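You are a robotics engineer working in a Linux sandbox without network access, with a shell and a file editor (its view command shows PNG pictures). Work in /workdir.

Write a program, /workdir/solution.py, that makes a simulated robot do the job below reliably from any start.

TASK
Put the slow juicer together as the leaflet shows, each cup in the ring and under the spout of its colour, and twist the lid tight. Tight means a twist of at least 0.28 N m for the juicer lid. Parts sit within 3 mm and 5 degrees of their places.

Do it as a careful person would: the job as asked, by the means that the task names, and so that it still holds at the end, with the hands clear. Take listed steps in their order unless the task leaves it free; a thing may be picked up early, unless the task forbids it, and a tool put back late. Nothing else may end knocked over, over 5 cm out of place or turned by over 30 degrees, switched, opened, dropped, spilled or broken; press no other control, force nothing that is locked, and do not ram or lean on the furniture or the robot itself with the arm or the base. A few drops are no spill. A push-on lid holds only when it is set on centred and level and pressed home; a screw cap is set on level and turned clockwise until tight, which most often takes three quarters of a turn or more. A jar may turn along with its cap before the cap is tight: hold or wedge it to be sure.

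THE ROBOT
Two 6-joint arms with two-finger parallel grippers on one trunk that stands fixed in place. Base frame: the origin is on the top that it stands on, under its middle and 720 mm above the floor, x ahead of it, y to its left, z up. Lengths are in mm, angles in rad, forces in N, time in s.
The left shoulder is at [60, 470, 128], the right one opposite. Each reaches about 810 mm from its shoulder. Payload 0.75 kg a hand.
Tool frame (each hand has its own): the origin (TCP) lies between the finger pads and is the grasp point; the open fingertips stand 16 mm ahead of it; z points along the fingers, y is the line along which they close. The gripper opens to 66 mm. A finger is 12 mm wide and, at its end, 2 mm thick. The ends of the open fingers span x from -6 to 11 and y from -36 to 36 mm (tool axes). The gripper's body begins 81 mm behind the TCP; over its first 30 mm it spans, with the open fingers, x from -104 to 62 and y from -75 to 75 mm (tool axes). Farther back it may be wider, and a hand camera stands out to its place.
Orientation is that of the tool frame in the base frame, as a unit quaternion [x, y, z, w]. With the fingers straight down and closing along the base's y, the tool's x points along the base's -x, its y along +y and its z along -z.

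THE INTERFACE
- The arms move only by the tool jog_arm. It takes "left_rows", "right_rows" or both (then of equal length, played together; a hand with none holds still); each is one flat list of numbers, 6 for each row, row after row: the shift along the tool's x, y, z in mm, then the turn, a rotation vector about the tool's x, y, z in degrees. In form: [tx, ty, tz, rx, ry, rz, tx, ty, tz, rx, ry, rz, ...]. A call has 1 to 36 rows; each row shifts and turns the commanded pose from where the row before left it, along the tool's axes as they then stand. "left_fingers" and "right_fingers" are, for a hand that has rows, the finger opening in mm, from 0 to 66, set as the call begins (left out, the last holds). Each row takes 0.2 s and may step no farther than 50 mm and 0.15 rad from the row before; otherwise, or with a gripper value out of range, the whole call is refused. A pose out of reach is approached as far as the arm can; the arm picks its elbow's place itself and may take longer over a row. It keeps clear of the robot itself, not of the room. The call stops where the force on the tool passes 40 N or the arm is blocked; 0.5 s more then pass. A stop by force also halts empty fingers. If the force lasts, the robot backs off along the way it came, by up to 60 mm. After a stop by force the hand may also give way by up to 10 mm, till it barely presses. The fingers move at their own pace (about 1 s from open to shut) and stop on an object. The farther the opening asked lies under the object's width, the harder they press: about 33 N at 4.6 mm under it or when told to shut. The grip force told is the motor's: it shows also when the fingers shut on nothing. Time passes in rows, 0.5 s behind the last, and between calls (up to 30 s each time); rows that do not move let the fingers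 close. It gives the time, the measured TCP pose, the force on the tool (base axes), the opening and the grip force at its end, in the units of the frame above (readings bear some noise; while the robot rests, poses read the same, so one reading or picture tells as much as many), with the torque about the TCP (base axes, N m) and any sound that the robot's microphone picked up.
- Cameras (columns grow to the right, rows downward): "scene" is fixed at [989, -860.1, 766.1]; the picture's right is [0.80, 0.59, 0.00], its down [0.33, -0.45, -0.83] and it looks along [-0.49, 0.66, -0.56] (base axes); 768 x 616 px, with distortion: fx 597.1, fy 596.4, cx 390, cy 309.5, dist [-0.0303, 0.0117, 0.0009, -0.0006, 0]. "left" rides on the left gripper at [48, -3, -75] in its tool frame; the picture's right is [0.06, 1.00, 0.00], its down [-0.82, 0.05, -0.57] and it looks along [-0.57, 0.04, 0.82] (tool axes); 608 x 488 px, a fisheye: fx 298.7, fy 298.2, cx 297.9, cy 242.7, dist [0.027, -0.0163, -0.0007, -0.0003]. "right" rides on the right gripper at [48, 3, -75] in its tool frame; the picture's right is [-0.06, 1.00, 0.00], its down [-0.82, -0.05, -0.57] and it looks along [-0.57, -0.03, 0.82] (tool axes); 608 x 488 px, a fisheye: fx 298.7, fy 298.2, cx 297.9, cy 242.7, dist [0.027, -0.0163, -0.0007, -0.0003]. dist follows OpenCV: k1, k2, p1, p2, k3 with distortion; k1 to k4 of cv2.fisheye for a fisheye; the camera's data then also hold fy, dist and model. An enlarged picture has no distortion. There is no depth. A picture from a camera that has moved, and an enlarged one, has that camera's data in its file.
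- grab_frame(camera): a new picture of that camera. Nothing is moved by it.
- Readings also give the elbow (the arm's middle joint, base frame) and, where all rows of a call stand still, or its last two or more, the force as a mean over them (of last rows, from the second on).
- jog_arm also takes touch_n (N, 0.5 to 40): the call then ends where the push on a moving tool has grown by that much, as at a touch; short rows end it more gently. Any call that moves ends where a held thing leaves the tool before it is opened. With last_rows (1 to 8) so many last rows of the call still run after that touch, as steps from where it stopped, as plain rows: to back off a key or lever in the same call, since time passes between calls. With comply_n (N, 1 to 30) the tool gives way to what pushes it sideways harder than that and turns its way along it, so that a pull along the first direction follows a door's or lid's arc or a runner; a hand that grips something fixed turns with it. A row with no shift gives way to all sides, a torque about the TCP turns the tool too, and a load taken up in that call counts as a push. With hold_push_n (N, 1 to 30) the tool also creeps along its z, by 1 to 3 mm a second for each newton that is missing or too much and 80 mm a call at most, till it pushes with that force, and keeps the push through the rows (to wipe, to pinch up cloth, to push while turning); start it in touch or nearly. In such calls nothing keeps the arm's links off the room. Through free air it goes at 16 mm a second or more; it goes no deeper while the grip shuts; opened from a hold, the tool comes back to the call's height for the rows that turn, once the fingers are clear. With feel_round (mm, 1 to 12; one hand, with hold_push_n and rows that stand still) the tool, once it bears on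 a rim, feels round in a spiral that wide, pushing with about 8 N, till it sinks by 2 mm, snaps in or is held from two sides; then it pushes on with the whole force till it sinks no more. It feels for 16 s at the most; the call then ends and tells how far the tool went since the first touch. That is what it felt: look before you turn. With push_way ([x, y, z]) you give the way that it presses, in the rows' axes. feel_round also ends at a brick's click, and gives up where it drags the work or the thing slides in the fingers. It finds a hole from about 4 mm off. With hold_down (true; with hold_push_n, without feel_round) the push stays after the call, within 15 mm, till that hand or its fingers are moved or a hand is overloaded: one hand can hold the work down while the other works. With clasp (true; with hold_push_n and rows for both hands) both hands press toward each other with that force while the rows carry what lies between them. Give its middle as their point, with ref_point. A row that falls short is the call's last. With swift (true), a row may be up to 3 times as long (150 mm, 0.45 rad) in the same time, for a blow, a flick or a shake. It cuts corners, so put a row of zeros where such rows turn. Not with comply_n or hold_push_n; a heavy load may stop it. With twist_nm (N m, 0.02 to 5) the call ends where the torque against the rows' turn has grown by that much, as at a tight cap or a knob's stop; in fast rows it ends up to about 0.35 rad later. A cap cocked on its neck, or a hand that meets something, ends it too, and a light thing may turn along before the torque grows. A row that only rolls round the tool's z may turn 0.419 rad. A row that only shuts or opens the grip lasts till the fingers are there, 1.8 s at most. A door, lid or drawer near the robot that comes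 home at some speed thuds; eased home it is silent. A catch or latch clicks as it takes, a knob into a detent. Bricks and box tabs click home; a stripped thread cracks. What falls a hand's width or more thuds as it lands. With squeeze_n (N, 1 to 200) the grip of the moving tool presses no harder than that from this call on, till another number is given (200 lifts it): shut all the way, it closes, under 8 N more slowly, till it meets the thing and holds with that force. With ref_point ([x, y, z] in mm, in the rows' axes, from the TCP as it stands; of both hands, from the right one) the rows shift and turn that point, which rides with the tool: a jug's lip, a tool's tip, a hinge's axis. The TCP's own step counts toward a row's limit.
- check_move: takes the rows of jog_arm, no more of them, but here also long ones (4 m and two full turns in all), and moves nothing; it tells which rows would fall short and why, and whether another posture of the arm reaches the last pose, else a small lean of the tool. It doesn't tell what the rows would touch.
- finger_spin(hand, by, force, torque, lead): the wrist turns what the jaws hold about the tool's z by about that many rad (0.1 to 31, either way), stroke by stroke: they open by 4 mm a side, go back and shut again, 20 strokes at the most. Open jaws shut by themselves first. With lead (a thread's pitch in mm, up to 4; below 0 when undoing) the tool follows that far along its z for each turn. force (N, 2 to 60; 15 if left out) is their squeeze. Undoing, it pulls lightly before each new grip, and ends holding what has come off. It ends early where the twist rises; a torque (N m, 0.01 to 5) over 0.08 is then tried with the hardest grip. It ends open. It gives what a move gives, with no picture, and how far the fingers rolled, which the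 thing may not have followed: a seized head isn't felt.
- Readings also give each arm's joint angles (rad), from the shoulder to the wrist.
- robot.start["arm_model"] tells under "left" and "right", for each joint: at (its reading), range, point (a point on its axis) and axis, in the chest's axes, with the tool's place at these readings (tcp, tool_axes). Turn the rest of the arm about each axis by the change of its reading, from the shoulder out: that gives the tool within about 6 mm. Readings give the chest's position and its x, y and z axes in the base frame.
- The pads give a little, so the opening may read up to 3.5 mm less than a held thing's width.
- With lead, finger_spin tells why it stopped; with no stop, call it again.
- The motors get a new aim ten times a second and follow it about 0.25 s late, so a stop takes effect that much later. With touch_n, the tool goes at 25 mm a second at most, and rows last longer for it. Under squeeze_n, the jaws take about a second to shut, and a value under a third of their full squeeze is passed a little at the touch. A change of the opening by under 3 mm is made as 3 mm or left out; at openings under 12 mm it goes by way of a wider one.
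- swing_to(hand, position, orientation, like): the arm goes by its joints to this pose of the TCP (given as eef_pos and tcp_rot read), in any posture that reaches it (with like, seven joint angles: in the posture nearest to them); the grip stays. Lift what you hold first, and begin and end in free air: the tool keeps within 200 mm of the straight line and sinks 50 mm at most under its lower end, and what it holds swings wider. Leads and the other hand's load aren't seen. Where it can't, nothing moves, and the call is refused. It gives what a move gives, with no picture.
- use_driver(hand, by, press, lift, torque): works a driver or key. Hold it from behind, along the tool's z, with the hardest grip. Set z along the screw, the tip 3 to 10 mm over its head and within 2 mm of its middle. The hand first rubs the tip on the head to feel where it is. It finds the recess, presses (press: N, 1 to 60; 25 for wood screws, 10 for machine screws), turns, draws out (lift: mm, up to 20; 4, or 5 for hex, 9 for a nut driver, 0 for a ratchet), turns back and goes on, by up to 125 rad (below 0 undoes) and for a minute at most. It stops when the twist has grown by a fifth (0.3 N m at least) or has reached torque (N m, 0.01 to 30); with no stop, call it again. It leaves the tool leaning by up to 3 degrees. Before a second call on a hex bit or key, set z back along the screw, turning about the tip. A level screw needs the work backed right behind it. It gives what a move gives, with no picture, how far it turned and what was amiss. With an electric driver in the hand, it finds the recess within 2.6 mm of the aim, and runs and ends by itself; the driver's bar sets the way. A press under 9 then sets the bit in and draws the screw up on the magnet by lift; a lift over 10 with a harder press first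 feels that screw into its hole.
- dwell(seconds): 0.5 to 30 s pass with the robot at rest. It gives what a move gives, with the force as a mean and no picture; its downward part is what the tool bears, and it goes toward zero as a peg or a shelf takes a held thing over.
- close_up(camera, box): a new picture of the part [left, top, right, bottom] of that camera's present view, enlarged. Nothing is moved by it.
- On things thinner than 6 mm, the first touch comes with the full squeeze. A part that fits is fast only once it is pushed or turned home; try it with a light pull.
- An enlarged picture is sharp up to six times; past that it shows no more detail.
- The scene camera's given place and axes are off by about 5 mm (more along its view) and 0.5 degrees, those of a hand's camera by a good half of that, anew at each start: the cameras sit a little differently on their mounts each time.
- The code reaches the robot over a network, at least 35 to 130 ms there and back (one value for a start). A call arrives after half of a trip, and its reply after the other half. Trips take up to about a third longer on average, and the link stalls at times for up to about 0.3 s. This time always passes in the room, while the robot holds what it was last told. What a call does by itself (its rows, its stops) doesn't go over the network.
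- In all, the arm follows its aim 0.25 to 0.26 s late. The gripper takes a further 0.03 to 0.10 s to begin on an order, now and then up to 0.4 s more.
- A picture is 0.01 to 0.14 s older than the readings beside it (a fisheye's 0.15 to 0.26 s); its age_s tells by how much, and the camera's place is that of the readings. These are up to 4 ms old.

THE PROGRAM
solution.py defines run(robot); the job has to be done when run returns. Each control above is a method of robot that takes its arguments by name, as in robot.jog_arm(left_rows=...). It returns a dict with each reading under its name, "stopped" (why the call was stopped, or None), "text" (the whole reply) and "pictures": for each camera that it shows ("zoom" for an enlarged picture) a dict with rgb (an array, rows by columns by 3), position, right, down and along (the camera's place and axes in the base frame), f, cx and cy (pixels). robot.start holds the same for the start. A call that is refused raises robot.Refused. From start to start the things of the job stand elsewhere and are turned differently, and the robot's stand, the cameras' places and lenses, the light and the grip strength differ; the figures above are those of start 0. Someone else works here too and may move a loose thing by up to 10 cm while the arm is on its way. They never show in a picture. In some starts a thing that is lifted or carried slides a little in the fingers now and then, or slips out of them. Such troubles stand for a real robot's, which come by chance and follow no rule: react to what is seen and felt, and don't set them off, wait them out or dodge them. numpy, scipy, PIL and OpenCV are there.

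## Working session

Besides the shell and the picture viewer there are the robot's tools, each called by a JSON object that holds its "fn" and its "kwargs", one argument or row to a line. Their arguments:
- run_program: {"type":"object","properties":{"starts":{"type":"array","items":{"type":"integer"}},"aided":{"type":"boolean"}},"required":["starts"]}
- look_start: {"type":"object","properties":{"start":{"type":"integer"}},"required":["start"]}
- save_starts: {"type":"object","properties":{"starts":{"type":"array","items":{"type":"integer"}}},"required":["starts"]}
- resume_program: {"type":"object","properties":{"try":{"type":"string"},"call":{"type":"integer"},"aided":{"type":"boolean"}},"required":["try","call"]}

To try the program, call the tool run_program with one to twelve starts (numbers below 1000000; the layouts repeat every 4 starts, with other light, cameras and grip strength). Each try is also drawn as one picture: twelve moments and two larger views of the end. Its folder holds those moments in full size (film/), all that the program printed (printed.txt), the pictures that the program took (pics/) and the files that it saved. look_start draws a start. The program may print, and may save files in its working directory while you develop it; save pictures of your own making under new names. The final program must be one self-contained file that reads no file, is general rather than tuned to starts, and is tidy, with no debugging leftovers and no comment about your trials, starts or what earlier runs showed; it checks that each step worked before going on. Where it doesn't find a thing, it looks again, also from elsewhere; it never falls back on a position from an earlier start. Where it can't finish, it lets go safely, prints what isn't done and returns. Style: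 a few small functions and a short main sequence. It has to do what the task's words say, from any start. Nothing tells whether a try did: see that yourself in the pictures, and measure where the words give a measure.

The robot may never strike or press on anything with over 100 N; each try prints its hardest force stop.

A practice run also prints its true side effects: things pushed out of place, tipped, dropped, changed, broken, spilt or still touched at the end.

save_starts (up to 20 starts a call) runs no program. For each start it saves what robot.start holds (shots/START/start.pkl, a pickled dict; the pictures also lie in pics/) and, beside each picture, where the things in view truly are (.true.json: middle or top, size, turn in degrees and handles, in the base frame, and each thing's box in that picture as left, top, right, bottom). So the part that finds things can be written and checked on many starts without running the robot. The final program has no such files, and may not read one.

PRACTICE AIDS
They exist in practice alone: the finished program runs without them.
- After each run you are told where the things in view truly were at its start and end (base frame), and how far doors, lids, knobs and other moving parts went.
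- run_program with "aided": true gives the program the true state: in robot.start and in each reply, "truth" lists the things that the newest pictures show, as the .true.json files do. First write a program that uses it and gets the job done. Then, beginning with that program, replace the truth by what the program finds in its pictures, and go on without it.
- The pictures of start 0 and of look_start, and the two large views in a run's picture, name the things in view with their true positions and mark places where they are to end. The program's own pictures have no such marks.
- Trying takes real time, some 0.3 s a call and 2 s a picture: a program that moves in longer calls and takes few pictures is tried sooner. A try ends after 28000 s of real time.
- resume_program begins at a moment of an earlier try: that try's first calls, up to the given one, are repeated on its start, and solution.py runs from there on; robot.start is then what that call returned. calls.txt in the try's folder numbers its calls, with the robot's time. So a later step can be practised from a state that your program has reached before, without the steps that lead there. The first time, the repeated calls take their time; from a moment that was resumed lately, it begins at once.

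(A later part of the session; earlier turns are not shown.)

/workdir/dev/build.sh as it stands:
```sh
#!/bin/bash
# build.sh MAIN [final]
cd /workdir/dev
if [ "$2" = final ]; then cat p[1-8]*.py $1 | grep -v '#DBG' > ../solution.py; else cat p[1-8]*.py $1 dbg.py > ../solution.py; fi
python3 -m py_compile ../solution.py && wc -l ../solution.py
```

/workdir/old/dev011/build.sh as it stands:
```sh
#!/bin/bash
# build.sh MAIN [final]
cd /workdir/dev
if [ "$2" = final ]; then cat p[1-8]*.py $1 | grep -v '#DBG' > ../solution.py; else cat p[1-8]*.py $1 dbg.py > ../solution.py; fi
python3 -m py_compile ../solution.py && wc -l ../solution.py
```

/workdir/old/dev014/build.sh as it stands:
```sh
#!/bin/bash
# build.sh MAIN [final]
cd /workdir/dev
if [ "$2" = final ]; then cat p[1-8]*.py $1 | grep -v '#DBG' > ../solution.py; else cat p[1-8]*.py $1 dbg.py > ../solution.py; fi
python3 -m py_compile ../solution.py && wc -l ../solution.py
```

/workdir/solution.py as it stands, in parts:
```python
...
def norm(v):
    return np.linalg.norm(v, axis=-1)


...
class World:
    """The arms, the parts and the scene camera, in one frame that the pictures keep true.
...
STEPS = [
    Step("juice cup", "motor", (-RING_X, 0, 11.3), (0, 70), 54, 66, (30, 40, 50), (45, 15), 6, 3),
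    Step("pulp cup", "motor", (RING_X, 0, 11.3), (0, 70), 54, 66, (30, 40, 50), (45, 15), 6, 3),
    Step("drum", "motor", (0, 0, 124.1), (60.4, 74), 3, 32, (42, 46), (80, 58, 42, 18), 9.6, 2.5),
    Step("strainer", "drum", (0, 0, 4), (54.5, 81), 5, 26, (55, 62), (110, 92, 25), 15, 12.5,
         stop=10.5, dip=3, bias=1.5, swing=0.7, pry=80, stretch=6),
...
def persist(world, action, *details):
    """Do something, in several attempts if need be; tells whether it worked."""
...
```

{"fn": "run_program", "kwargs": {
  "starts": [112,113,114,115,116,117,118,119,120,121,122,123]
}}

```text
start 112: the program ran to its end; ended at 628 s after 478 calls; force stops 0; side effects: none; picture: runs/048_start112/film.png
truly, at the start (base frame, mm): juicer motor middle [470.0, -50.0, 87.0], turned 89.0 degrees; juice cup middle [537.0, -410.0, 56.0], turned 90.0 degrees; pulp cup middle [548.0, 354.0, 56.0], turned 99.0 degrees; juicer drum middle [399.0, -340.0, 51.0], turned 90.0 degrees; juicer strainer middle [560.0, 215.0, 46.0], turned 99.0 degrees; juicer auger middle [537.0, -280.0, 51.0], turned 90.0 degrees; juicer pusher middle [416.0, 168.0, 50.0], turned 99.0 degrees; juicer lid middle [407.0, 308.0, 51.0], turned 99.0 degrees; juicer leaflet middle [187.0, -25.0, 133.0], turned 95.0 degrees; grey draining board middle [477.0, 264.0, 4.0], turned 99.0 degrees; white draining board middle [459.0, -340.0, 4.0], turned 90.0 degrees
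truly, at the end (base frame, mm): juicer motor middle [470.0, -50.0, 87.0], turned 89.0 degrees; juice cup middle [469.0, -159.0, 60.0], turned 141.0 degrees; pulp cup middle [472.0, 57.0, 60.0], turned 43.0 degrees; juicer drum middle [469.0, -49.0, 168.0], turned 89.0 degrees; juicer strainer middle [468.0, -49.0, 167.0], turned 60.0 degrees; juicer auger middle [470.0, -50.0, 182.0], turned 89.0 degrees; juicer pusher middle [469.0, -50.0, 273.0], turned 116.0 degrees; juicer lid middle [469.0, -49.0, 241.0], turned -8.0 degrees; white draining board middle [459.0, -340.0, 4.0], turned 90.0 degrees; grey draining board middle [477.0, 264.0, 4.0], turned 99.0 degrees
done

start 113: the program ran to its end; ended at 645 s after 476 calls; force stops 0; side effects: none; picture: runs/048_start113/film.png
truly, at the start (base frame, mm): juicer motor middle [469.0, -45.0, 87.0], turned 86.0 degrees; juice cup middle [572.0, -418.0, 56.0], turned 97.0 degrees; pulp cup middle [537.0, 378.0, 56.0], turned 90.0 degrees; juicer drum middle [426.0, -366.0, 51.0], turned 97.0 degrees; juicer strainer middle [528.0, 238.0, 46.0], turned 90.0 degrees; juicer auger middle [556.0, -289.0, 51.0], turned 97.0 degrees; juicer pusher middle [378.0, 214.0, 50.0], turned 90.0 degrees; juicer lid middle [391.0, 354.0, 51.0], turned 90.0 degrees; grey draining board middle [453.0, 300.0, 4.0], turned 90.0 degrees; white draining board middle [486.0, -358.0, 4.0], turned 97.0 degrees; juicer leaflet middle [173.0, -33.0, 133.0], turned 92.0 degrees
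truly, at the end (base frame, mm): juicer motor middle [469.0, -45.0, 87.0], turned 86.0 degrees; juice cup middle [462.0, -153.0, 60.0], turned 157.0 degrees; pulp cup middle [475.0, 63.0, 60.0], turned 37.0 degrees; juicer drum middle [469.0, -44.0, 168.0], turned 85.0 degrees; juicer strainer middle [469.0, -45.0, 167.0], turned 80.0 degrees; juicer auger middle [469.0, -46.0, 182.0], turned 86.0 degrees; juicer pusher middle [470.0, -44.0, 273.0], turned 115.0 degrees; juicer lid middle [469.0, -44.0, 241.0], turned -4.0 degrees; white draining board middle [486.0, -358.0, 4.0], turned 97.0 degrees; grey draining board middle [453.0, 300.0, 4.0], turned 90.0 degrees
done

start 114: the program ran to its end; ended at 1005 s after 787 calls; force stops 0; side effects: none; picture: runs/048_start114/film.png
truly, at the start (base frame, mm): juicer motor middle [500.0, -16.0, 87.0], turned 81.0 degrees; juice cup middle [556.0, -403.0, 56.0], turned 93.0 degrees; pulp cup middle [542.0, 398.0, 56.0], turned 90.0 degrees; juicer drum middle [415.0, -340.0, 51.0], turned 93.0 degrees; juicer strainer middle [532.0, 258.0, 46.0], turned 90.0 degrees; juicer auger middle [550.0, -273.0, 51.0], turned 93.0 degrees; juicer pusher middle [382.0, 234.0, 50.0], turned 90.0 degrees; juicer lid middle [395.0, 374.0, 51.0], turned 90.0 degrees; grey draining board middle [457.0, 320.0, 4.0], turned 90.0 degrees; white draining board middle [475.0, -337.0, 4.0], turned 93.0 degrees
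truly, at the end (base frame, mm): juicer motor middle [500.0, -16.0, 87.0], turned 81.0 degrees; juice cup middle [483.0, -124.0, 60.0], turned 157.0 degrees; pulp cup middle [517.0, 89.0, 60.0], turned 51.0 degrees; juicer drum middle [499.0, -16.0, 168.0], turned 81.0 degrees; juicer strainer middle [500.0, -15.0, 167.0], turned 75.0 degrees; juicer auger middle [500.0, -16.0, 182.0], turned 81.0 degrees; juicer pusher middle [499.0, -16.0, 273.0], turned 119.0 degrees; juicer lid middle [499.0, -16.0, 241.0], turned 1.0 degrees; white draining board middle [475.0, -337.0, 4.0], turned 93.0 degrees; grey draining board middle [457.0, 320.0, 4.0], turned 90.0 degrees
trouble: the drum did not go in
done

start 115: the program ran to its end; ended at 638 s after 469 calls; force stops 0; side effects: none; picture: runs/048_start115/film.png
truly, at the start (base frame, mm): juicer motor middle [469.0, -45.0, 87.0], turned 88.0 degrees; juice cup middle [553.0, -410.0, 56.0], turned 90.0 degrees; pulp cup middle [561.0, 362.0, 56.0], turned 81.0 degrees; juicer drum middle [415.0, -340.0, 51.0], turned 90.0 degrees; juicer strainer middle [529.0, 226.0, 46.0], turned 81.0 degrees; juicer auger middle [553.0, -280.0, 51.0], turned 90.0 degrees; juicer pusher middle [378.0, 227.0, 50.0], turned 81.0 degrees; juicer lid middle [413.0, 363.0, 51.0], turned 81.0 degrees; grey draining board middle [465.0, 299.0, 4.0], turned 81.0 degrees; white draining board middle [475.0, -340.0, 4.0], turned 90.0 degrees; juicer leaflet middle [169.0, -58.0, 133.0], turned 86.0 degrees
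truly, at the end (base frame, mm): juicer motor middle [469.0, -45.0, 87.0], turned 88.0 degrees; juice cup middle [466.0, -152.0, 60.0], turned 149.0 degrees; pulp cup middle [475.0, 63.0, 60.0], turned 33.0 degrees; juicer drum middle [470.0, -45.0, 168.0], turned 88.0 degrees; juicer strainer middle [470.0, -45.0, 167.0], turned 75.0 degrees; juicer auger middle [470.0, -45.0, 182.0], turned 88.0 degrees; juicer pusher middle [470.0, -46.0, 273.0], turned 103.0 degrees; juicer lid middle [470.0, -45.0, 241.0], turned -17.0 degrees; white draining board middle [475.0, -340.0, 4.0], turned 90.0 degrees; grey draining board middle [465.0, 299.0, 4.0], turned 81.0 degrees
done

start 116: the program ran to its end; ended at 776 s after 524 calls; force stops 0; side effects: none; picture: runs/048_start116/film.png
truly, at the start (base frame, mm): juicer motor middle [470.0, -50.0, 87.0], turned 89.0 degrees; juice cup middle [537.0, -410.0, 56.0], turned 90.0 degrees; pulp cup middle [548.0, 354.0, 56.0], turned 99.0 degrees; juicer drum middle [399.0, -340.0, 51.0], turned 90.0 degrees; juicer strainer middle [560.0, 215.0, 46.0], turned 99.0 degrees; juicer auger middle [537.0, -280.0, 51.0], turned 90.0 degrees; juicer pusher middle [416.0, 168.0, 50.0], turned 99.0 degrees; juicer lid middle [407.0, 308.0, 51.0], turned 99.0 degrees; grey draining board middle [477.0, 264.0, 4.0], turned 99.0 degrees; juicer leaflet middle [187.0, -25.0, 133.0], turned 95.0 degrees; white draining board middle [459.0, -340.0, 4.0], turned 90.0 degrees
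truly, at the end (base frame, mm): juicer motor middle [469.0, -50.0, 87.0], turned 90.0 degrees; juice cup middle [467.0, -159.0, 60.0], turned 144.0 degrees; pulp cup middle [469.0, 57.0, 60.0], turned 46.0 degrees; juicer drum middle [468.0, -49.0, 168.0], turned 89.0 degrees; juicer strainer middle [469.0, -49.0, 167.0], turned 103.0 degrees; juicer auger middle [469.0, -50.0, 182.0], turned 90.0 degrees; juicer pusher middle [469.0, -49.0, 273.0], turned 119.0 degrees; juicer lid middle [468.0, -49.0, 241.0], turned 3.0 degrees; white draining board middle [459.0, -340.0, 4.0], turned 90.0 degrees; grey draining board middle [477.0, 264.0, 4.0], turned 99.0 degrees
trouble: the drum has to be turned on the table first
trouble: the drum has to be turned on the table first
done

start 117: the program ran to its end; ended at 583 s after 463 calls; force stops 0; side effects: none; picture: runs/048_start117/film.png
truly, at the start (base frame, mm): juicer motor middle [469.0, -45.0, 87.0], turned 86.0 degrees; juice cup middle [572.0, -418.0, 56.0], turned 97.0 degrees; pulp cup middle [537.0, 378.0, 56.0], turned 90.0 degrees; juicer drum middle [426.0, -366.0, 51.0], turned 97.0 degrees; juicer strainer middle [528.0, 238.0, 46.0], turned 90.0 degrees; juicer auger middle [556.0, -289.0, 51.0], turned 97.0 degrees; juicer pusher middle [378.0, 214.0, 50.0], turned 90.0 degrees; juicer lid middle [391.0, 354.0, 51.0], turned 90.0 degrees; grey draining board middle [453.0, 300.0, 4.0], turned 90.0 degrees; white draining board middle [486.0, -358.0, 4.0], turned 97.0 degrees
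truly, at the end (base frame, mm): juicer motor middle [469.0, -45.0, 87.0], turned 86.0 degrees; juice cup middle [463.0, -153.0, 60.0], turned 142.0 degrees; pulp cup middle [476.0, 61.0, 60.0], turned 35.0 degrees; juicer drum middle [468.0, -45.0, 168.0], turned 87.0 degrees; juicer strainer middle [469.0, -45.0, 167.0], turned 61.0 degrees; juicer auger middle [469.0, -45.0, 182.0], turned 87.0 degrees; juicer pusher middle [468.0, -44.0, 273.0], turned 115.0 degrees; juicer lid middle [468.0, -45.0, 241.0], turned 1.0 degrees; white draining board middle [486.0, -358.0, 4.0], turned 97.0 degrees; grey draining board middle [453.0, 300.0, 4.0], turned 90.0 degrees
done

start 118: the program ran to its end; ended at 701 s after 560 calls; force stops 0; side effects: none; picture: runs/048_start118/film.png
truly, at the start (base frame, mm): juicer motor middle [500.0, -16.0, 87.0], turned 81.0 degrees; juice cup middle [556.0, -403.0, 56.0], turned 93.0 degrees; pulp cup middle [542.0, 398.0, 56.0], turned 90.0 degrees; juicer drum middle [415.0, -340.0, 51.0], turned 93.0 degrees; juicer strainer middle [532.0, 258.0, 46.0], turned 90.0 degrees; juicer auger middle [550.0, -273.0, 51.0], turned 93.0 degrees; juicer pusher middle [382.0, 234.0, 50.0], turned 90.0 degrees; juicer lid middle [395.0, 374.0, 51.0], turned 90.0 degrees; juicer leaflet middle [164.0, -14.0, 133.0], turned 91.0 degrees; grey draining board middle [457.0, 320.0, 4.0], turned 90.0 degrees; white draining board middle [475.0, -337.0, 4.0], turned 93.0 degrees
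truly, at the end (base frame, mm): juicer motor middle [500.0, -16.0, 87.0], turned 81.0 degrees; juice cup middle [482.0, -121.0, 60.0], turned 87.0 degrees; pulp cup middle [517.0, 91.0, 60.0], turned 56.0 degrees; juicer drum middle [499.0, -16.0, 168.0], turned 80.0 degrees; juicer strainer middle [499.0, -16.0, 167.0], turned 91.0 degrees; juicer auger middle [500.0, -16.0, 182.0], turned 81.0 degrees; juicer pusher middle [498.0, -16.0, 273.0], turned 117.0 degrees; juicer lid middle [499.0, -16.0, 241.0], turned 0.0 degrees; white draining board middle [475.0, -337.0, 4.0], turned 93.0 degrees; grey draining board middle [457.0, 320.0, 4.0], turned 90.0 degrees
trouble: the juice cup is not where it should be
done

start 119: the program ran to its end; ended at 669 s after 490 calls; force stops 0; side effects: none; picture: runs/048_start119/film.png
truly, at the start (base frame, mm): juicer motor middle [469.0, -45.0, 87.0], turned 88.0 degrees; juice cup middle [553.0, -410.0, 56.0], turned 90.0 degrees; pulp cup middle [561.0, 362.0, 56.0], turned 81.0 degrees; juicer drum middle [415.0, -340.0, 51.0], turned 90.0 degrees; juicer strainer middle [529.0, 226.0, 46.0], turned 81.0 degrees; juicer auger middle [553.0, -280.0, 51.0], turned 90.0 degrees; juicer pusher middle [378.0, 227.0, 50.0], turned 81.0 degrees; juicer lid middle [413.0, 363.0, 51.0], turned 81.0 degrees; grey draining board middle [465.0, 299.0, 4.0], turned 81.0 degrees; juicer leaflet middle [169.0, -58.0, 133.0], turned 86.0 degrees; white draining board middle [475.0, -340.0, 4.0], turned 90.0 degrees
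truly, at the end (base frame, mm): juicer motor middle [469.0, -45.0, 87.0], turned 88.0 degrees; juice cup middle [465.0, -151.0, 60.0], turned 149.0 degrees; pulp cup middle [474.0, 64.0, 60.0], turned 34.0 degrees; juicer drum middle [469.0, -46.0, 168.0], turned 87.0 degrees; juicer strainer middle [469.0, -45.0, 167.0], turned 73.0 degrees; juicer auger middle [469.0, -45.0, 182.0], turned 88.0 degrees; juicer pusher middle [470.0, -45.0, 273.0], turned 104.0 degrees; juicer lid middle [469.0, -46.0, 241.0], turned -13.0 degrees; white draining board middle [475.0, -340.0, 4.0], turned 90.0 degrees; grey draining board middle [465.0, 299.0, 4.0], turned 81.0 degrees
done

start 120: the program ran to its end; ended at 665 s after 509 calls; force stops 0; side effects: none; picture: runs/048_start120/film.png
truly, at the start (base frame, mm): juicer motor middle [470.0, -50.0, 87.0], turned 89.0 degrees; juice cup middle [537.0, -410.0, 56.0], turned 90.0 degrees; pulp cup middle [548.0, 354.0, 56.0], turned 99.0 degrees; juicer drum middle [399.0, -340.0, 51.0], turned 90.0 degrees; juicer strainer middle [561.0, 214.0, 46.0], turned 99.0 degrees; juicer auger middle [537.0, -280.0, 51.0], turned 90.0 degrees; juicer pusher middle [416.0, 168.0, 50.0], turned 99.0 degrees; juicer lid middle [407.0, 308.0, 51.0], turned 99.0 degrees; juicer leaflet middle [187.0, -25.0, 133.0], turned 95.0 degrees; grey draining board middle [477.0, 264.0, 4.0], turned 99.0 degrees; white draining board middle [459.0, -340.0, 4.0], turned 90.0 degrees
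truly, at the end (base frame, mm): juicer motor middle [470.0, -50.0, 87.0], turned 89.0 degrees; juice cup middle [466.0, -158.0, 60.0], turned 149.0 degrees; pulp cup middle [470.0, 57.0, 60.0], turned 48.0 degrees; juicer drum middle [468.0, -50.0, 168.0], turned 90.0 degrees; juicer strainer middle [468.0, -48.0, 167.0], turned 92.0 degrees; juicer auger middle [470.0, -50.0, 182.0], turned 89.0 degrees; juicer pusher middle [468.0, -49.0, 273.0], turned 109.0 degrees; juicer lid middle [468.0, -50.0, 241.0], turned 2.0 degrees; white draining board middle [459.0, -340.0, 4.0], turned 90.0 degrees; grey draining board middle [477.0, 264.0, 4.0], turned 99.0 degrees
trouble: stopped in row 8 (right hand): the held thing left the tool; the commanded pose is now the measured one
done

start 121: the program ran to its end; ended at 650 s after 485 calls; force stops 0; side effects: none; picture: runs/048_start121/film.png
truly, at the start (base frame, mm): juicer motor middle [469.0, -45.0, 87.0], turned 86.0 degrees; juice cup middle [572.0, -418.0, 56.0], turned 97.0 degrees; pulp cup middle [537.0, 378.0, 56.0], turned 90.0 degrees; juicer drum middle [426.0, -366.0, 51.0], turned 97.0 degrees; juicer strainer middle [528.0, 238.0, 46.0], turned 90.0 degrees; juicer auger middle [556.0, -289.0, 51.0], turned 97.0 degrees; juicer pusher middle [378.0, 214.0, 50.0], turned 90.0 degrees; juicer lid middle [390.0, 354.0, 51.0], turned 90.0 degrees; juicer leaflet middle [173.0, -33.0, 133.0], turned 92.0 degrees; grey draining board middle [453.0, 300.0, 4.0], turned 90.0 degrees; white draining board middle [486.0, -358.0, 4.0], turned 97.0 degrees
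truly, at the end (base frame, mm): juicer motor middle [469.0, -45.0, 87.0], turned 86.0 degrees; juice cup middle [464.0, -152.0, 60.0], turned 160.0 degrees; pulp cup middle [475.0, 62.0, 60.0], turned 39.0 degrees; juicer drum middle [469.0, -44.0, 168.0], turned 87.0 degrees; juicer strainer middle [469.0, -45.0, 167.0], turned 71.0 degrees; juicer auger middle [470.0, -45.0, 182.0], turned 86.0 degrees; juicer pusher middle [469.0, -45.0, 273.0], turned 115.0 degrees; juicer lid middle [469.0, -44.0, 241.0], turned -2.0 degrees; white draining board middle [486.0, -358.0, 4.0], turned 97.0 degrees; grey draining board middle [453.0, 300.0, 4.0], turned 90.0 degrees
done

start 122: the program ran to its end; ended at 683 s after 509 calls; force stops 0; side effects: none; picture: runs/048_start122/film.png
truly, at the start (base frame, mm): juicer motor middle [500.0, -16.0, 87.0], turned 81.0 degrees; juice cup middle [556.0, -403.0, 56.0], turned 93.0 degrees; pulp cup middle [542.0, 398.0, 56.0], turned 90.0 degrees; juicer drum middle [415.0, -340.0, 51.0], turned 93.0 degrees; juicer strainer middle [532.0, 258.0, 46.0], turned 90.0 degrees; juicer auger middle [550.0, -273.0, 51.0], turned 93.0 degrees; juicer pusher middle [382.0, 234.0, 50.0], turned 90.0 degrees; juicer lid middle [395.0, 374.0, 51.0], turned 90.0 degrees; grey draining board middle [457.0, 320.0, 4.0], turned 90.0 degrees; white draining board middle [475.0, -337.0, 4.0], turned 93.0 degrees; juicer leaflet middle [164.0, -14.0, 133.0], turned 91.0 degrees
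truly, at the end (base frame, mm): juicer motor middle [500.0, -16.0, 87.0], turned 81.0 degrees; juice cup middle [481.0, -123.0, 60.0], turned 145.0 degrees; pulp cup middle [517.0, 91.0, 60.0], turned 30.0 degrees; juicer drum middle [500.0, -15.0, 168.0], turned 81.0 degrees; juicer strainer middle [499.0, -15.0, 167.0], turned 60.0 degrees; juicer auger middle [500.0, -16.0, 182.0], turned 81.0 degrees; juicer pusher middle [499.0, -15.0, 273.0], turned 124.0 degrees; juicer lid middle [500.0, -15.0, 241.0], turned 0.0 degrees; white draining board middle [475.0, -337.0, 4.0], turned 93.0 degrees; grey draining board middle [457.0, 320.0, 4.0], turned 90.0 degrees
done

start 123: the program ran to its end; ended at 596 s after 447 calls; force stops 0; side effects: none; picture: runs/048_start123/film.png
truly, at the start (base frame, mm): juicer motor middle [469.0, -45.0, 87.0], turned 88.0 degrees; juice cup middle [553.0, -410.0, 56.0], turned 90.0 degrees; pulp cup middle [561.0, 362.0, 56.0], turned 81.0 degrees; juicer drum middle [415.0, -340.0, 51.0], turned 90.0 degrees; juicer strainer middle [529.0, 226.0, 46.0], turned 81.0 degrees; juicer auger middle [553.0, -280.0, 51.0], turned 90.0 degrees; juicer pusher middle [378.0, 227.0, 50.0], turned 81.0 degrees; juicer lid middle [413.0, 363.0, 51.0], turned 81.0 degrees; juicer leaflet middle [169.0, -58.0, 133.0], turned 86.0 degrees; grey draining board middle [465.0, 299.0, 4.0], turned 81.0 degrees; white draining board middle [475.0, -340.0, 4.0], turned 90.0 degrees
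truly, at the end (base frame, mm): juicer motor middle [469.0, -45.0, 87.0], turned 88.0 degrees; juice cup middle [465.0, -153.0, 60.0], turned 150.0 degrees; pulp cup middle [474.0, 63.0, 60.0], turned 30.0 degrees; juicer drum middle [470.0, -46.0, 168.0], turned 87.0 degrees; juicer strainer middle [470.0, -45.0, 167.0], turned 59.0 degrees; juicer auger middle [470.0, -45.0, 182.0], turned 87.0 degrees; juicer pusher middle [470.0, -46.0, 273.0], turned 103.0 degrees; juicer lid middle [470.0, -46.0, 241.0], turned -14.0 degrees; white draining board middle [475.0, -340.0, 4.0], turned 90.0 degrees; grey draining board middle [465.0, 299.0, 4.0], turned 81.0 degrees
done
```

```bash
cd /workdir; ls runs/048_start114 | tr '\n' ' '; sed -n '150,153p' runs/048_start114/calls.txt | cut -c1-200; for d in runs/047_start* runs/035_start5[048]; do echo -n "$(basename $d | cut -c1-3,10-) "; awk '/CHECKPOINT drum/{f=1} /CHECKPOINT strainer/{f=0} f' $d/log.txt | awk '/lined up/{u++} / lower /{l++} /OFF drum/{o++} END{printf "u%d l%d o%d; ",u,l,o}'; done
```

```text
calls.txt film film.png pics printed.txt solution.py 150 153.6 s grab_frame
151 155.4 s jog_arm
152 156.6 s jog_arm
153 159.4 s jog_arm
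04772 u1 l9 o5; 04773 u1 l11 o7; 04774 u1 l11 o5; 04775 u1 l7 o5; 04776 u1 l7 o5; 04777 u1 l11 o5; 04778 u1 l14 o5; 04779 u1 l16 o7; 04780 u2 l24 o10; 04781 u1 l10 o5; 04782 u1 l12 o5; 04783 u1 l7 o5; 03550 u2 l29 o11; 03554 u2 l38 o12; 03558 u1 l14 o4; 
```

View /workdir/runs/048_start114/film.png

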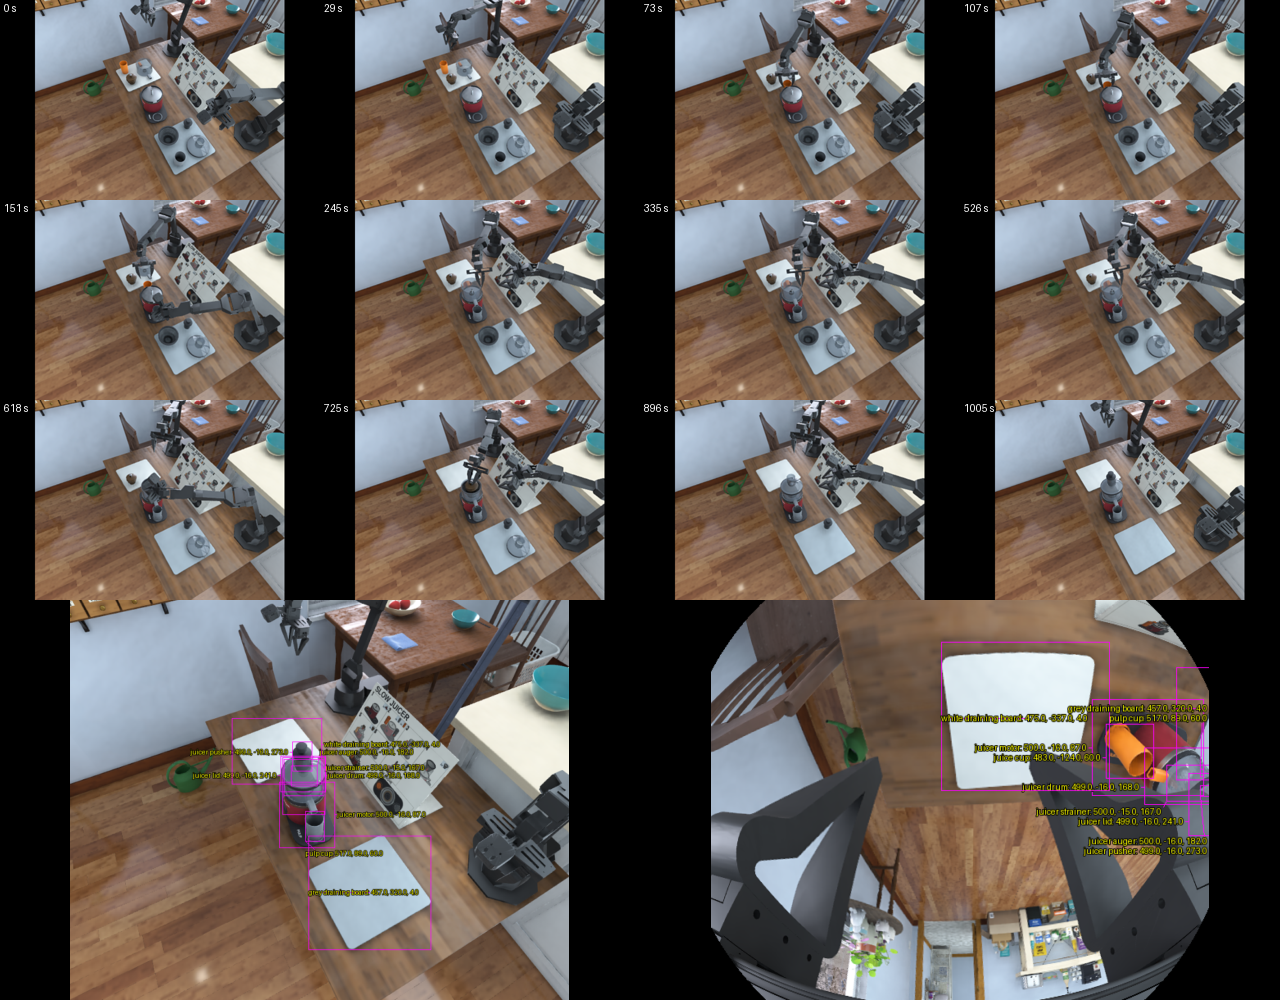

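```bash
cd /workdir && cat > dev/m_drum.py <<'EOF'
def run(robot):
    world = World(robot)
    if persist(world, get_ready):
        all(persist(world, mount, step) for step in STEPS[:3])
EOF
dev/build.sh m_drum.py
```

```text
1764 ../solution.py
```

{"fn": "run_program", "kwargs": {
  "starts": [114],
  "aided": true
}}

```text
start 114: the program ran to its end; ended at 334 s after 301 calls; force stops 0; side effects: none; picture: runs/049_start114/film.png
truly, at the start (base frame, mm): juicer motor middle [500.0, -16.0, 87.0], turned 81.0 degrees; juice cup middle [556.0, -403.0, 56.0], turned 93.0 degrees; pulp cup middle [542.0, 398.0, 56.0], turned 90.0 degrees; juicer drum middle [415.0, -340.0, 51.0], turned 93.0 degrees; juicer strainer middle [532.0, 258.0, 46.0], turned 90.0 degrees; juicer auger middle [550.0, -273.0, 51.0], turned 93.0 degrees; juicer pusher middle [382.0, 234.0, 50.0], turned 90.0 degrees; juicer lid middle [395.0, 374.0, 51.0], turned 90.0 degrees; grey draining board middle [457.0, 320.0, 4.0], turned 90.0 degrees; white draining board middle [475.0, -337.0, 4.0], turned 93.0 degrees
truly, at the end (base frame, mm): juicer motor middle [500.0, -16.0, 87.0], turned 81.0 degrees; juice cup middle [482.0, -124.0, 60.0], turned 144.0 degrees; pulp cup middle [517.0, 90.0, 60.0], turned 50.0 degrees; juicer drum middle [502.0, -16.0, 168.0], turned 80.0 degrees; juicer strainer middle [532.0, 258.0, 46.0], turned 90.0 degrees; juicer auger middle [550.0, -273.0, 51.0], turned 93.0 degrees; juicer pusher middle [382.0, 234.0, 50.0], turned 90.0 degrees; juicer lid middle [395.0, 374.0, 51.0], turned 90.0 degrees; juicer leaflet middle [164.0, -14.0, 133.0], turned 91.0 degrees; grey draining board middle [457.0, 320.0, 4.0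], turned 90.0 degrees; white draining board middle [475.0, -337.0, 4.0], turned 93.0 degrees
```

```bash
cd /workdir && cp old/v048/solution.py solution.py && md5sum solution.py && awk '/PLAN drum/{f=1} f' runs/049_start114/log.txt | grep 'PLAN\|OFF\|lined\|TROUBLE\|width' | cut -c1-90 | head -30
```

```text
db2fe40f0957c36c43b061351bc6290e  solution.py
[173|179] PLAN drum 0.90 right 77.77 65.42 46.00 1
[196|209] width 4.20
[204|222]   OFF drum [ 8.9 81.3  5.6] [7.5 4.7]
[209|234]   OFF drum [ 1.9 57.4  1.1] [ 1.9 -0.3]
[219|244]   OFF drum [ 2.  15.6  0.6] [-0.7 -1.8]
[227|255] CHECKPOINT lined up drum 227
[237|261]   OFF drum [3.1 7.8 1.8] [ 3.1 -0.3]
[242|267]   OFF drum [3.  7.9 1.9] [ 3.  -0.4]
[246|271]   OFF drum [2.7 7.5 2.1] [ 2.5 -0.9]
[253|280]   OFF drum [2.6 8.1 2.7] [ 2.3 -1.1]
[260|287]   OFF drum [ 1.3 12.8  2.1] [-1.   0.7]
[265|296] CHECKPOINT lined up drum 265
[275|304]   OFF drum [1.9 8.5 1.7] [1.8 0.4]
[280|309]   OFF drum [2.  8.6 1.6] [1.9 0.4]
[288|318]   OFF drum [0.8 3.7 3.7] [0.6 0.6]
[295|326]   OFF drum [ 1.4 -0.1  0.2] [1.4 0.1]
[301|334]   OFF drum [ 1.4 -0.1  0.1] [ 1.4 -0.1]
```

```bash
cd /workdir && awk '/OFF drum \[ 2.  15.6/{f=1} /\[253\|/{f=0} f' runs/049_start114/log.txt | sed 's/ s:.*est/ est/; s/  */ /g' | cut -c1-135 | head -42
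```

```text
[219|244] OFF drum [ 2. 15.6 0.6] [-0.7 -1.8]
[220|249] steer [ 0. 0. 0. 1.2 -9.7 -4. ] [ 0. 0. -0.] [0.4 1.3 1.8 0.7 0. 0.1] [ 3.3 3.4 -2.5]
[221|250] steer [ 0. 0. 5.1 -7.7 -1.9 -0.2] [0. 0. 0.] [ 2.4 0.8 1.8 0.8 -0.5 -0. ] [5.5 6.5 0.3]
[222|250] steer [ 0. 0. 0. -2.6 9. 1.1] [ 0. 0. -0.] [ 1.4 -1.9 -0.4 -0.1 -0.3 0.2] [ 3.6 3.9 -1.5]
[223|251] steer [ 0. 0. 0. 6. -3.6 -0.2] [ 0. 0. -0.] [ 1. -1.8 -0.3 -0.1 -0.3 0.2] [ 1.3 2.4 -2.4]
[224|252] steer [ 0. 0. 0. 4.8 -4.4 -0.1] [ 0. 0. -0.] [ 2.4 -0.7 -0.7 0.4 -0.5 -0.2] [ 6.4 5.8 -0.3]
[225|253] steer [ 0. 0. 0. 3.8 5. -3.4] [ 0. 0. -0.] [-0.7 1.4 -0.7 0.7 0.1 0.3] [ 6.1 6.3 -1.3]
[226|254] steer [ 0. 0. 0. -12.6 -0.9 4.3] [ 0. 0. -0.] [ 0.7 -1.9 -1.5 0. -0.2 0.1] [ 2.5 2.9 -0.9]
[227|255] steer [ 0. 0. 0. 4.6 -4.8 -3.3] [ 0. 0. -0.] [-0. -0.5 -1.1 0.4 0. 0.1] [ 1. 1.5 -3.1]
[227|255] CHECKPOINT lined up drum 227
[227|255] lower 16.94 0
[228|256] steer [ 0. 0. 10.5 0.4 -12.9 -6.5] [0. 0. 0.] [ 2.5 0.9 4.3 0.8 -0.6 -0. ] [3.3 4.2 0.1]
[228|256] lower 18.72 1.12
[229|257] steer [ 0. 0. 16.3 2.2 -5.8 -6.4] [0. 0. 0.] [ 2.2 -0.4 -0.4 0.5 -0.5 -0. ] [ 4.8 5. -0.5]
[229|257] lower 12.37 0.36
[230|258] steer [ 0. 0. 7.3 4.2 -2.4 -4.4] [0. 0. 0.] [ 0.8 -0.5 -1.7 0.4 -0.4 0.3] [ 2. 4. -2.2]
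[230|258] lower 8.17 0.00
[231|259] steer [ 0. 0. 9.2 2.2 -10.3 -1.7] [0. 0. 0.] [ 0.4 -0.8 2.4 0.3 -0.3 0.4] [ 5.3 3.8 -0.7]
[231|259] lower 8.03 2.29
[232|259] steer [ 0. 0. 10.3 2.8 -14. -1. ] [0. 0. 0.] [ 1.5 0.4 3. 0.8 -0.6 -0.1] [4.9 6.3 2.2]
[232|259] lower 8.52 4.31
[233|260] steer [ 0. 0. 6.4 -1. -0.6 -3.8] [0. 0. 0.] [ 1.3 -0. 2.1 0.7 -0.7 -0. ] [4.3 6.8 3.5]
[233|260] lower 8.13 6.30
[234|261] steer [ 0. 0. 7.4 0.5 -3.8 -3.8] [0. 0. 0.] [ 1.2 -0. 2.1 0.8 -0.9 0.1] [4.2 5.7 3.2]
[234|261] lower 7.72 8.19
[237|261] look drum 60.8 est [ 1.9 -0.8 131.9 1.7] TRUE [ 2. -1. 130. 2.]
[237|261] look drum 60.7 est [ 1.9 -0.8 131.9 1.7] TRUE [ 2. -1. 130. 2.]
[237|261] OFF drum [3.1 7.8 1.8] [ 3.1 -0.3]
[238|266] steer [ 0. 0. 0. 2.2 2.6 14.1] [ 0. 0. -0.] [ 0.7 -0.3 0.4 0.5 -1.4 0.5] [2.8 3. 0.4]
[238|266] lower 8.19 6.74
[239|267] steer [ 0. 0. 8.3 0.1 -10.6 8.1] [0. 0. 0.] [ 0.7 0.4 2.7 1. -1.2 0.1] [3.3 5.6 2.6]
[239|267] lower 8.40 8.73
[242|267] look drum 58.5 est [ 1.7 -0.9 132. 1.8] TRUE [ 2. -1. 129. 2.]
[242|267] look drum 58.8 est [ 1.7 -0.9 131.9 1.8] TRUE [ 2. -1. 129. 2.]
[242|267] OFF drum [3. 7.9 1.9] [ 3. -0.4]
[243|271] steer [ 0. 0. 0. -1.2 10.5 -1.4] [ 0. 0. -0.] [ 1. 1.2 0.2 0.6 -1.6 -0.3] [5.4 6.2 3.6]
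[243|271] lower 8.09 7.49
[246|271] look drum 59.2 est [ 1.1 -1.2 131.6 1.9] TRUE [ 1. -1. 129. 2.]
[246|271] look drum 58.3 est [ 1.1 -1.2 131.5 1.9] TRUE [ 1. -1. 129. 2.]
[246|271] OFF drum [2.7 7.5 2.1] [ 2.5 -0.9]
[247|276] steer [ 0. 0. 0. 3.9 -10.4 33.2] [ 0. 0. -0.] [-0.2 -1.1 0.7 1. -1.1 0.3] [4.8 6.3 2.9]
[247|276] lower 8.12 2.38
```

```bash
cd /workdir && cmp solution.py old/v048/solution.py && md5sum solution.py
```

```text
db2fe40f0957c36c43b061351bc6290e  solution.py
```

{"fn": "run_program", "kwargs": {
  "starts": [124,125,126,127]
}}

```text
start 124: the program ran to its end; ended at 699 s after 531 calls; force stops 0; side effects: none; picture: runs/050_start124/film.png
truly, at the start (base frame, mm): juicer motor middle [470.0, -50.0, 87.0], turned 89.0 degrees; juice cup middle [537.0, -410.0, 56.0], turned 90.0 degrees; pulp cup middle [548.0, 354.0, 56.0], turned 99.0 degrees; juicer drum middle [399.0, -340.0, 51.0], turned 90.0 degrees; juicer strainer middle [561.0, 214.0, 46.0], turned 99.0 degrees; juicer auger middle [537.0, -280.0, 51.0], turned 90.0 degrees; juicer pusher middle [416.0, 168.0, 50.0], turned 99.0 degrees; juicer lid middle [407.0, 308.0, 51.0], turned 99.0 degrees; juicer leaflet middle [187.0, -25.0, 133.0], turned 95.0 degrees; grey draining board middle [477.0, 264.0, 4.0], turned 99.0 degrees; white draining board middle [459.0, -340.0, 4.0], turned 90.0 degrees
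truly, at the end (base frame, mm): juicer motor middle [470.0, -50.0, 87.0], turned 89.0 degrees; juice cup middle [468.0, -158.0, 60.0], turned 147.0 degrees; pulp cup middle [470.0, 58.0, 60.0], turned 46.0 degrees; juicer drum middle [469.0, -50.0, 168.0], turned 88.0 degrees; juicer strainer middle [469.0, -51.0, 167.0], turned 93.0 degrees; juicer auger middle [470.0, -50.0, 182.0], turned 89.0 degrees; juicer pusher middle [469.0, -50.0, 273.0], turned 115.0 degrees; juicer lid middle [469.0, -50.0, 241.0], turned 15.0 degrees; white draining board middle [459.0, -340.0, 4.0], turned 90.0 degrees; grey draining board middle [477.0, 264.0, 4.0], turned 99.0 degrees
trouble: stopped in row 9 (right hand): the held thing left the tool; the commanded pose is now the measured one
done

start 125: the program ran to its end; ended at 669 s after 501 calls; force stops 0; side effects: none; picture: runs/050_start125/film.png
truly, at the start (base frame, mm): juicer motor middle [469.0, -45.0, 87.0], turned 86.0 degrees; juice cup middle [572.0, -418.0, 56.0], turned 97.0 degrees; pulp cup middle [537.0, 378.0, 56.0], turned 90.0 degrees; juicer drum middle [426.0, -366.0, 51.0], turned 97.0 degrees; juicer strainer middle [528.0, 238.0, 46.0], turned 90.0 degrees; juicer auger middle [556.0, -289.0, 51.0], turned 97.0 degrees; juicer pusher middle [378.0, 214.0, 50.0], turned 90.0 degrees; juicer lid middle [390.0, 354.0, 51.0], turned 90.0 degrees; grey draining board middle [453.0, 300.0, 4.0], turned 90.0 degrees; white draining board middle [486.0, -358.0, 4.0], turned 97.0 degrees; juicer leaflet middle [173.0, -33.0, 133.0], turned 92.0 degrees
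truly, at the end (base frame, mm): juicer motor middle [469.0, -45.0, 87.0], turned 86.0 degrees; juice cup middle [464.0, -152.0, 60.0], turned 160.0 degrees; pulp cup middle [475.0, 64.0, 60.0], turned 36.0 degrees; juicer drum middle [468.0, -45.0, 168.0], turned 87.0 degrees; juicer strainer middle [467.0, -45.0, 167.0], turned 67.0 degrees; juicer auger middle [470.0, -45.0, 182.0], turned 87.0 degrees; juicer pusher middle [469.0, -45.0, 273.0], turned 114.0 degrees; juicer lid middle [468.0, -45.0, 241.0], turned -8.0 degrees; white draining board middle [486.0, -358.0, 4.0], turned 97.0 degrees; grey draining board middle [453.0, 300.0, 4.0], turned 90.0 degrees
trouble: the lid is not where it should be
done

start 126: the program ran to its end; ended at 643 s after 490 calls; force stops 0; side effects: none; picture: runs/050_start126/film.png
truly, at the start (base frame, mm): juicer motor middle [500.0, -16.0, 87.0], turned 81.0 degrees; juice cup middle [556.0, -403.0, 56.0], turned 93.0 degrees; pulp cup middle [542.0, 398.0, 56.0], turned 90.0 degrees; juicer drum middle [415.0, -340.0, 51.0], turned 93.0 degrees; juicer strainer middle [532.0, 258.0, 46.0], turned 90.0 degrees; juicer auger middle [550.0, -273.0, 51.0], turned 93.0 degrees; juicer pusher middle [382.0, 234.0, 50.0], turned 90.0 degrees; juicer lid middle [395.0, 374.0, 51.0], turned 90.0 degrees; grey draining board middle [457.0, 320.0, 4.0], turned 90.0 degrees; juicer leaflet middle [164.0, -14.0, 133.0], turned 91.0 degrees; white draining board middle [475.0, -337.0, 4.0], turned 93.0 degrees
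truly, at the end (base frame, mm): juicer motor middle [500.0, -16.0, 87.0], turned 81.0 degrees; juice cup middle [484.0, -122.0, 60.0], turned 145.0 degrees; pulp cup middle [518.0, 90.0, 60.0], turned 30.0 degrees; juicer drum middle [500.0, -15.0, 168.0], turned 81.0 degrees; juicer strainer middle [500.0, -16.0, 167.0], turned 100.0 degrees; juicer auger middle [501.0, -16.0, 182.0], turned 81.0 degrees; juicer pusher middle [500.0, -15.0, 273.0], turned 117.0 degrees; juicer lid middle [500.0, -15.0, 241.0], turned -1.0 degrees; grey draining board middle [457.0, 320.0, 4.0], turned 90.0 degrees; white draining board middle [475.0, -337.0, 4.0], turned 93.0 degrees
done

start 127: the program ran to its end; ended at 626 s after 460 calls; force stops 0; side effects: none; picture: runs/050_start127/film.png
truly, at the start (base frame, mm): juicer motor middle [469.0, -45.0, 87.0], turned 88.0 degrees; juice cup middle [553.0, -410.0, 56.0], turned 90.0 degrees; pulp cup middle [561.0, 362.0, 56.0], turned 81.0 degrees; juicer drum middle [415.0, -340.0, 51.0], turned 90.0 degrees; juicer strainer middle [529.0, 226.0, 46.0], turned 81.0 degrees; juicer auger middle [553.0, -280.0, 51.0], turned 90.0 degrees; juicer pusher middle [378.0, 227.0, 50.0], turned 81.0 degrees; juicer lid middle [413.0, 363.0, 51.0], turned 81.0 degrees; grey draining board middle [465.0, 299.0, 4.0], turned 81.0 degrees; white draining board middle [475.0, -340.0, 4.0], turned 90.0 degrees; juicer leaflet middle [169.0, -58.0, 133.0], turned 86.0 degrees
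truly, at the end (base frame, mm): juicer motor middle [469.0, -45.0, 87.0], turned 88.0 degrees; juice cup middle [465.0, -154.0, 60.0], turned 149.0 degrees; pulp cup middle [473.0, 64.0, 60.0], turned 33.0 degrees; juicer drum middle [470.0, -45.0, 168.0], turned 88.0 degrees; juicer strainer middle [471.0, -45.0, 167.0], turned 84.0 degrees; juicer auger middle [470.0, -45.0, 182.0], turned 88.0 degrees; juicer pusher middle [471.0, -45.0, 273.0], turned 103.0 degrees; juicer lid middle [470.0, -45.0, 241.0], turned -20.0 degrees; white draining board middle [475.0, -340.0, 4.0], turned 90.0 degrees; grey draining board middle [465.0, 299.0, 4.0], turned 81.0 degrees
done
```

```bash
cd /workdir && cmp solution.py old/v048/solution.py && cmp solution.py runs/050_start127/solution.py && cmp solution.py runs/048_start112/solution.py && md5sum solution.py; python3 - <<'EOF'
import numpy as np
# start: motor x,y,yaw | juice | pulp | drum | strainer | auger | pusher | lid (true end positions from the replies)
D={112:(470,-50,89,469,-159,472,57,469,-49,468,-49,470,-50,469,-50,469,-49),113:(469,-45,86,462,-153,475,63,469,-44,469,-45,469,-46,470,-44,469,-44),
114:(500,-16,81,483,-124,517,89,499,-16,500,-15,500,-16,499,-16,499,-16),115:(469,-45,88,466,-152,475,63,470,-45,470,-45,470,-45,470,-46,470,-45),
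116:(469,-50,90,467,-159,469,57,468,-49,469,-49,469,-50,469,-49,468,-49),117:(469,-45,86,463,-153,476,61,468,-45,469,-45,469,-45,468,-44,468,-45),
118:(500,-16,81,482,-121,517,91,499,-16,499,-16,500,-16,498,-16,499,-16),119:(469,-45,88,465,-151,474,64,469,-46,469,-45,469,-45,470,-45,469,-46),
120:(470,-50,89,466,-158,470,57,468,-50,468,-48,470,-50,468,-49,468,-50),121:(469,-45,86,464,-152,475,62,469,-44,469,-45,470,-45,469,-45,469,-44),
122:(500,-16,81,481,-123,517,91,500,-15,499,-15,500,-16,499,-15,500,-15),123:(469,-45,88,465,-153,474,63,470,-46,470,-45,470,-45,470,-46,470,-46),
124:(470,-50,89,468,-158,470,58,469,-50,469,-51,470,-50,469,-50,469,-50),125:(469,-45,86,464,-152,475,64,468,-45,467,-45,470,-45,469,-45,468,-45),
126:(500,-16,81,484,-122,518,90,500,-15,500,-16,501,-16,500,-15,500,-15),127:(469,-45,88,465,-154,473,64,470,-45,471,-45,470,-45,471,-45,470,-45)}
E=[]
for v in D.values():
    m=np.array(v[:2]); u=108*np.array([np.cos(np.radians(v[2])),np.sin(np.radians(v[2]))]); p=np.reshape(v[3:],(-1,2))
    E.append(np.linalg.norm(p-np.r_[[m-u,m+u],[m]*5],axis=1))
print('worst mm off (juice, pulp, drum, strainer, auger, pusher, lid):',np.max(E,0).round(1))
EOF
grep -h trouble runs/048_start*/printed.txt runs/050_start*/printed.txt | cut -c1-70 | sort | uniq -c
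```

```text
db2fe40f0957c36c43b061351bc6290e  solution.py
worst mm off (juice, pulp, drum, strainer, auger, pusher, lid): [2.6 2.2 2.  2.8 1.  2.2 2. ]
      1 trouble: stopped in row 8 (right hand): the held thing left the tool; 
      1 trouble: stopped in row 9 (right hand): the held thing left the tool; 
      1 trouble: the drum did not go in
      2 trouble: the drum has to be turned on the table first
      1 trouble: the juice cup is not where it should be
      1 trouble: the lid is not where it should be
```

View /workdir/runs/050_start124/film.png

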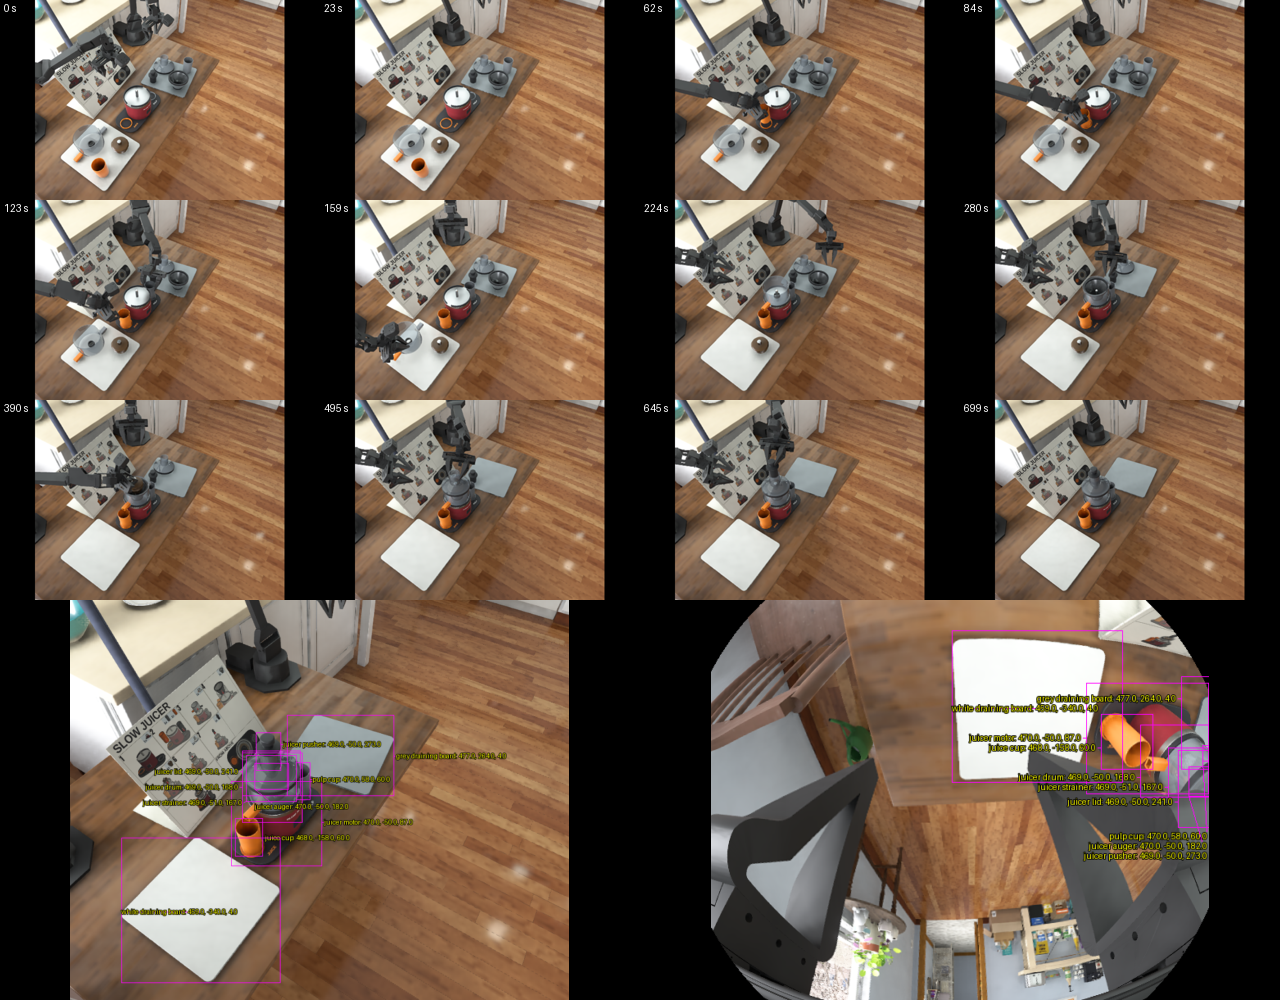

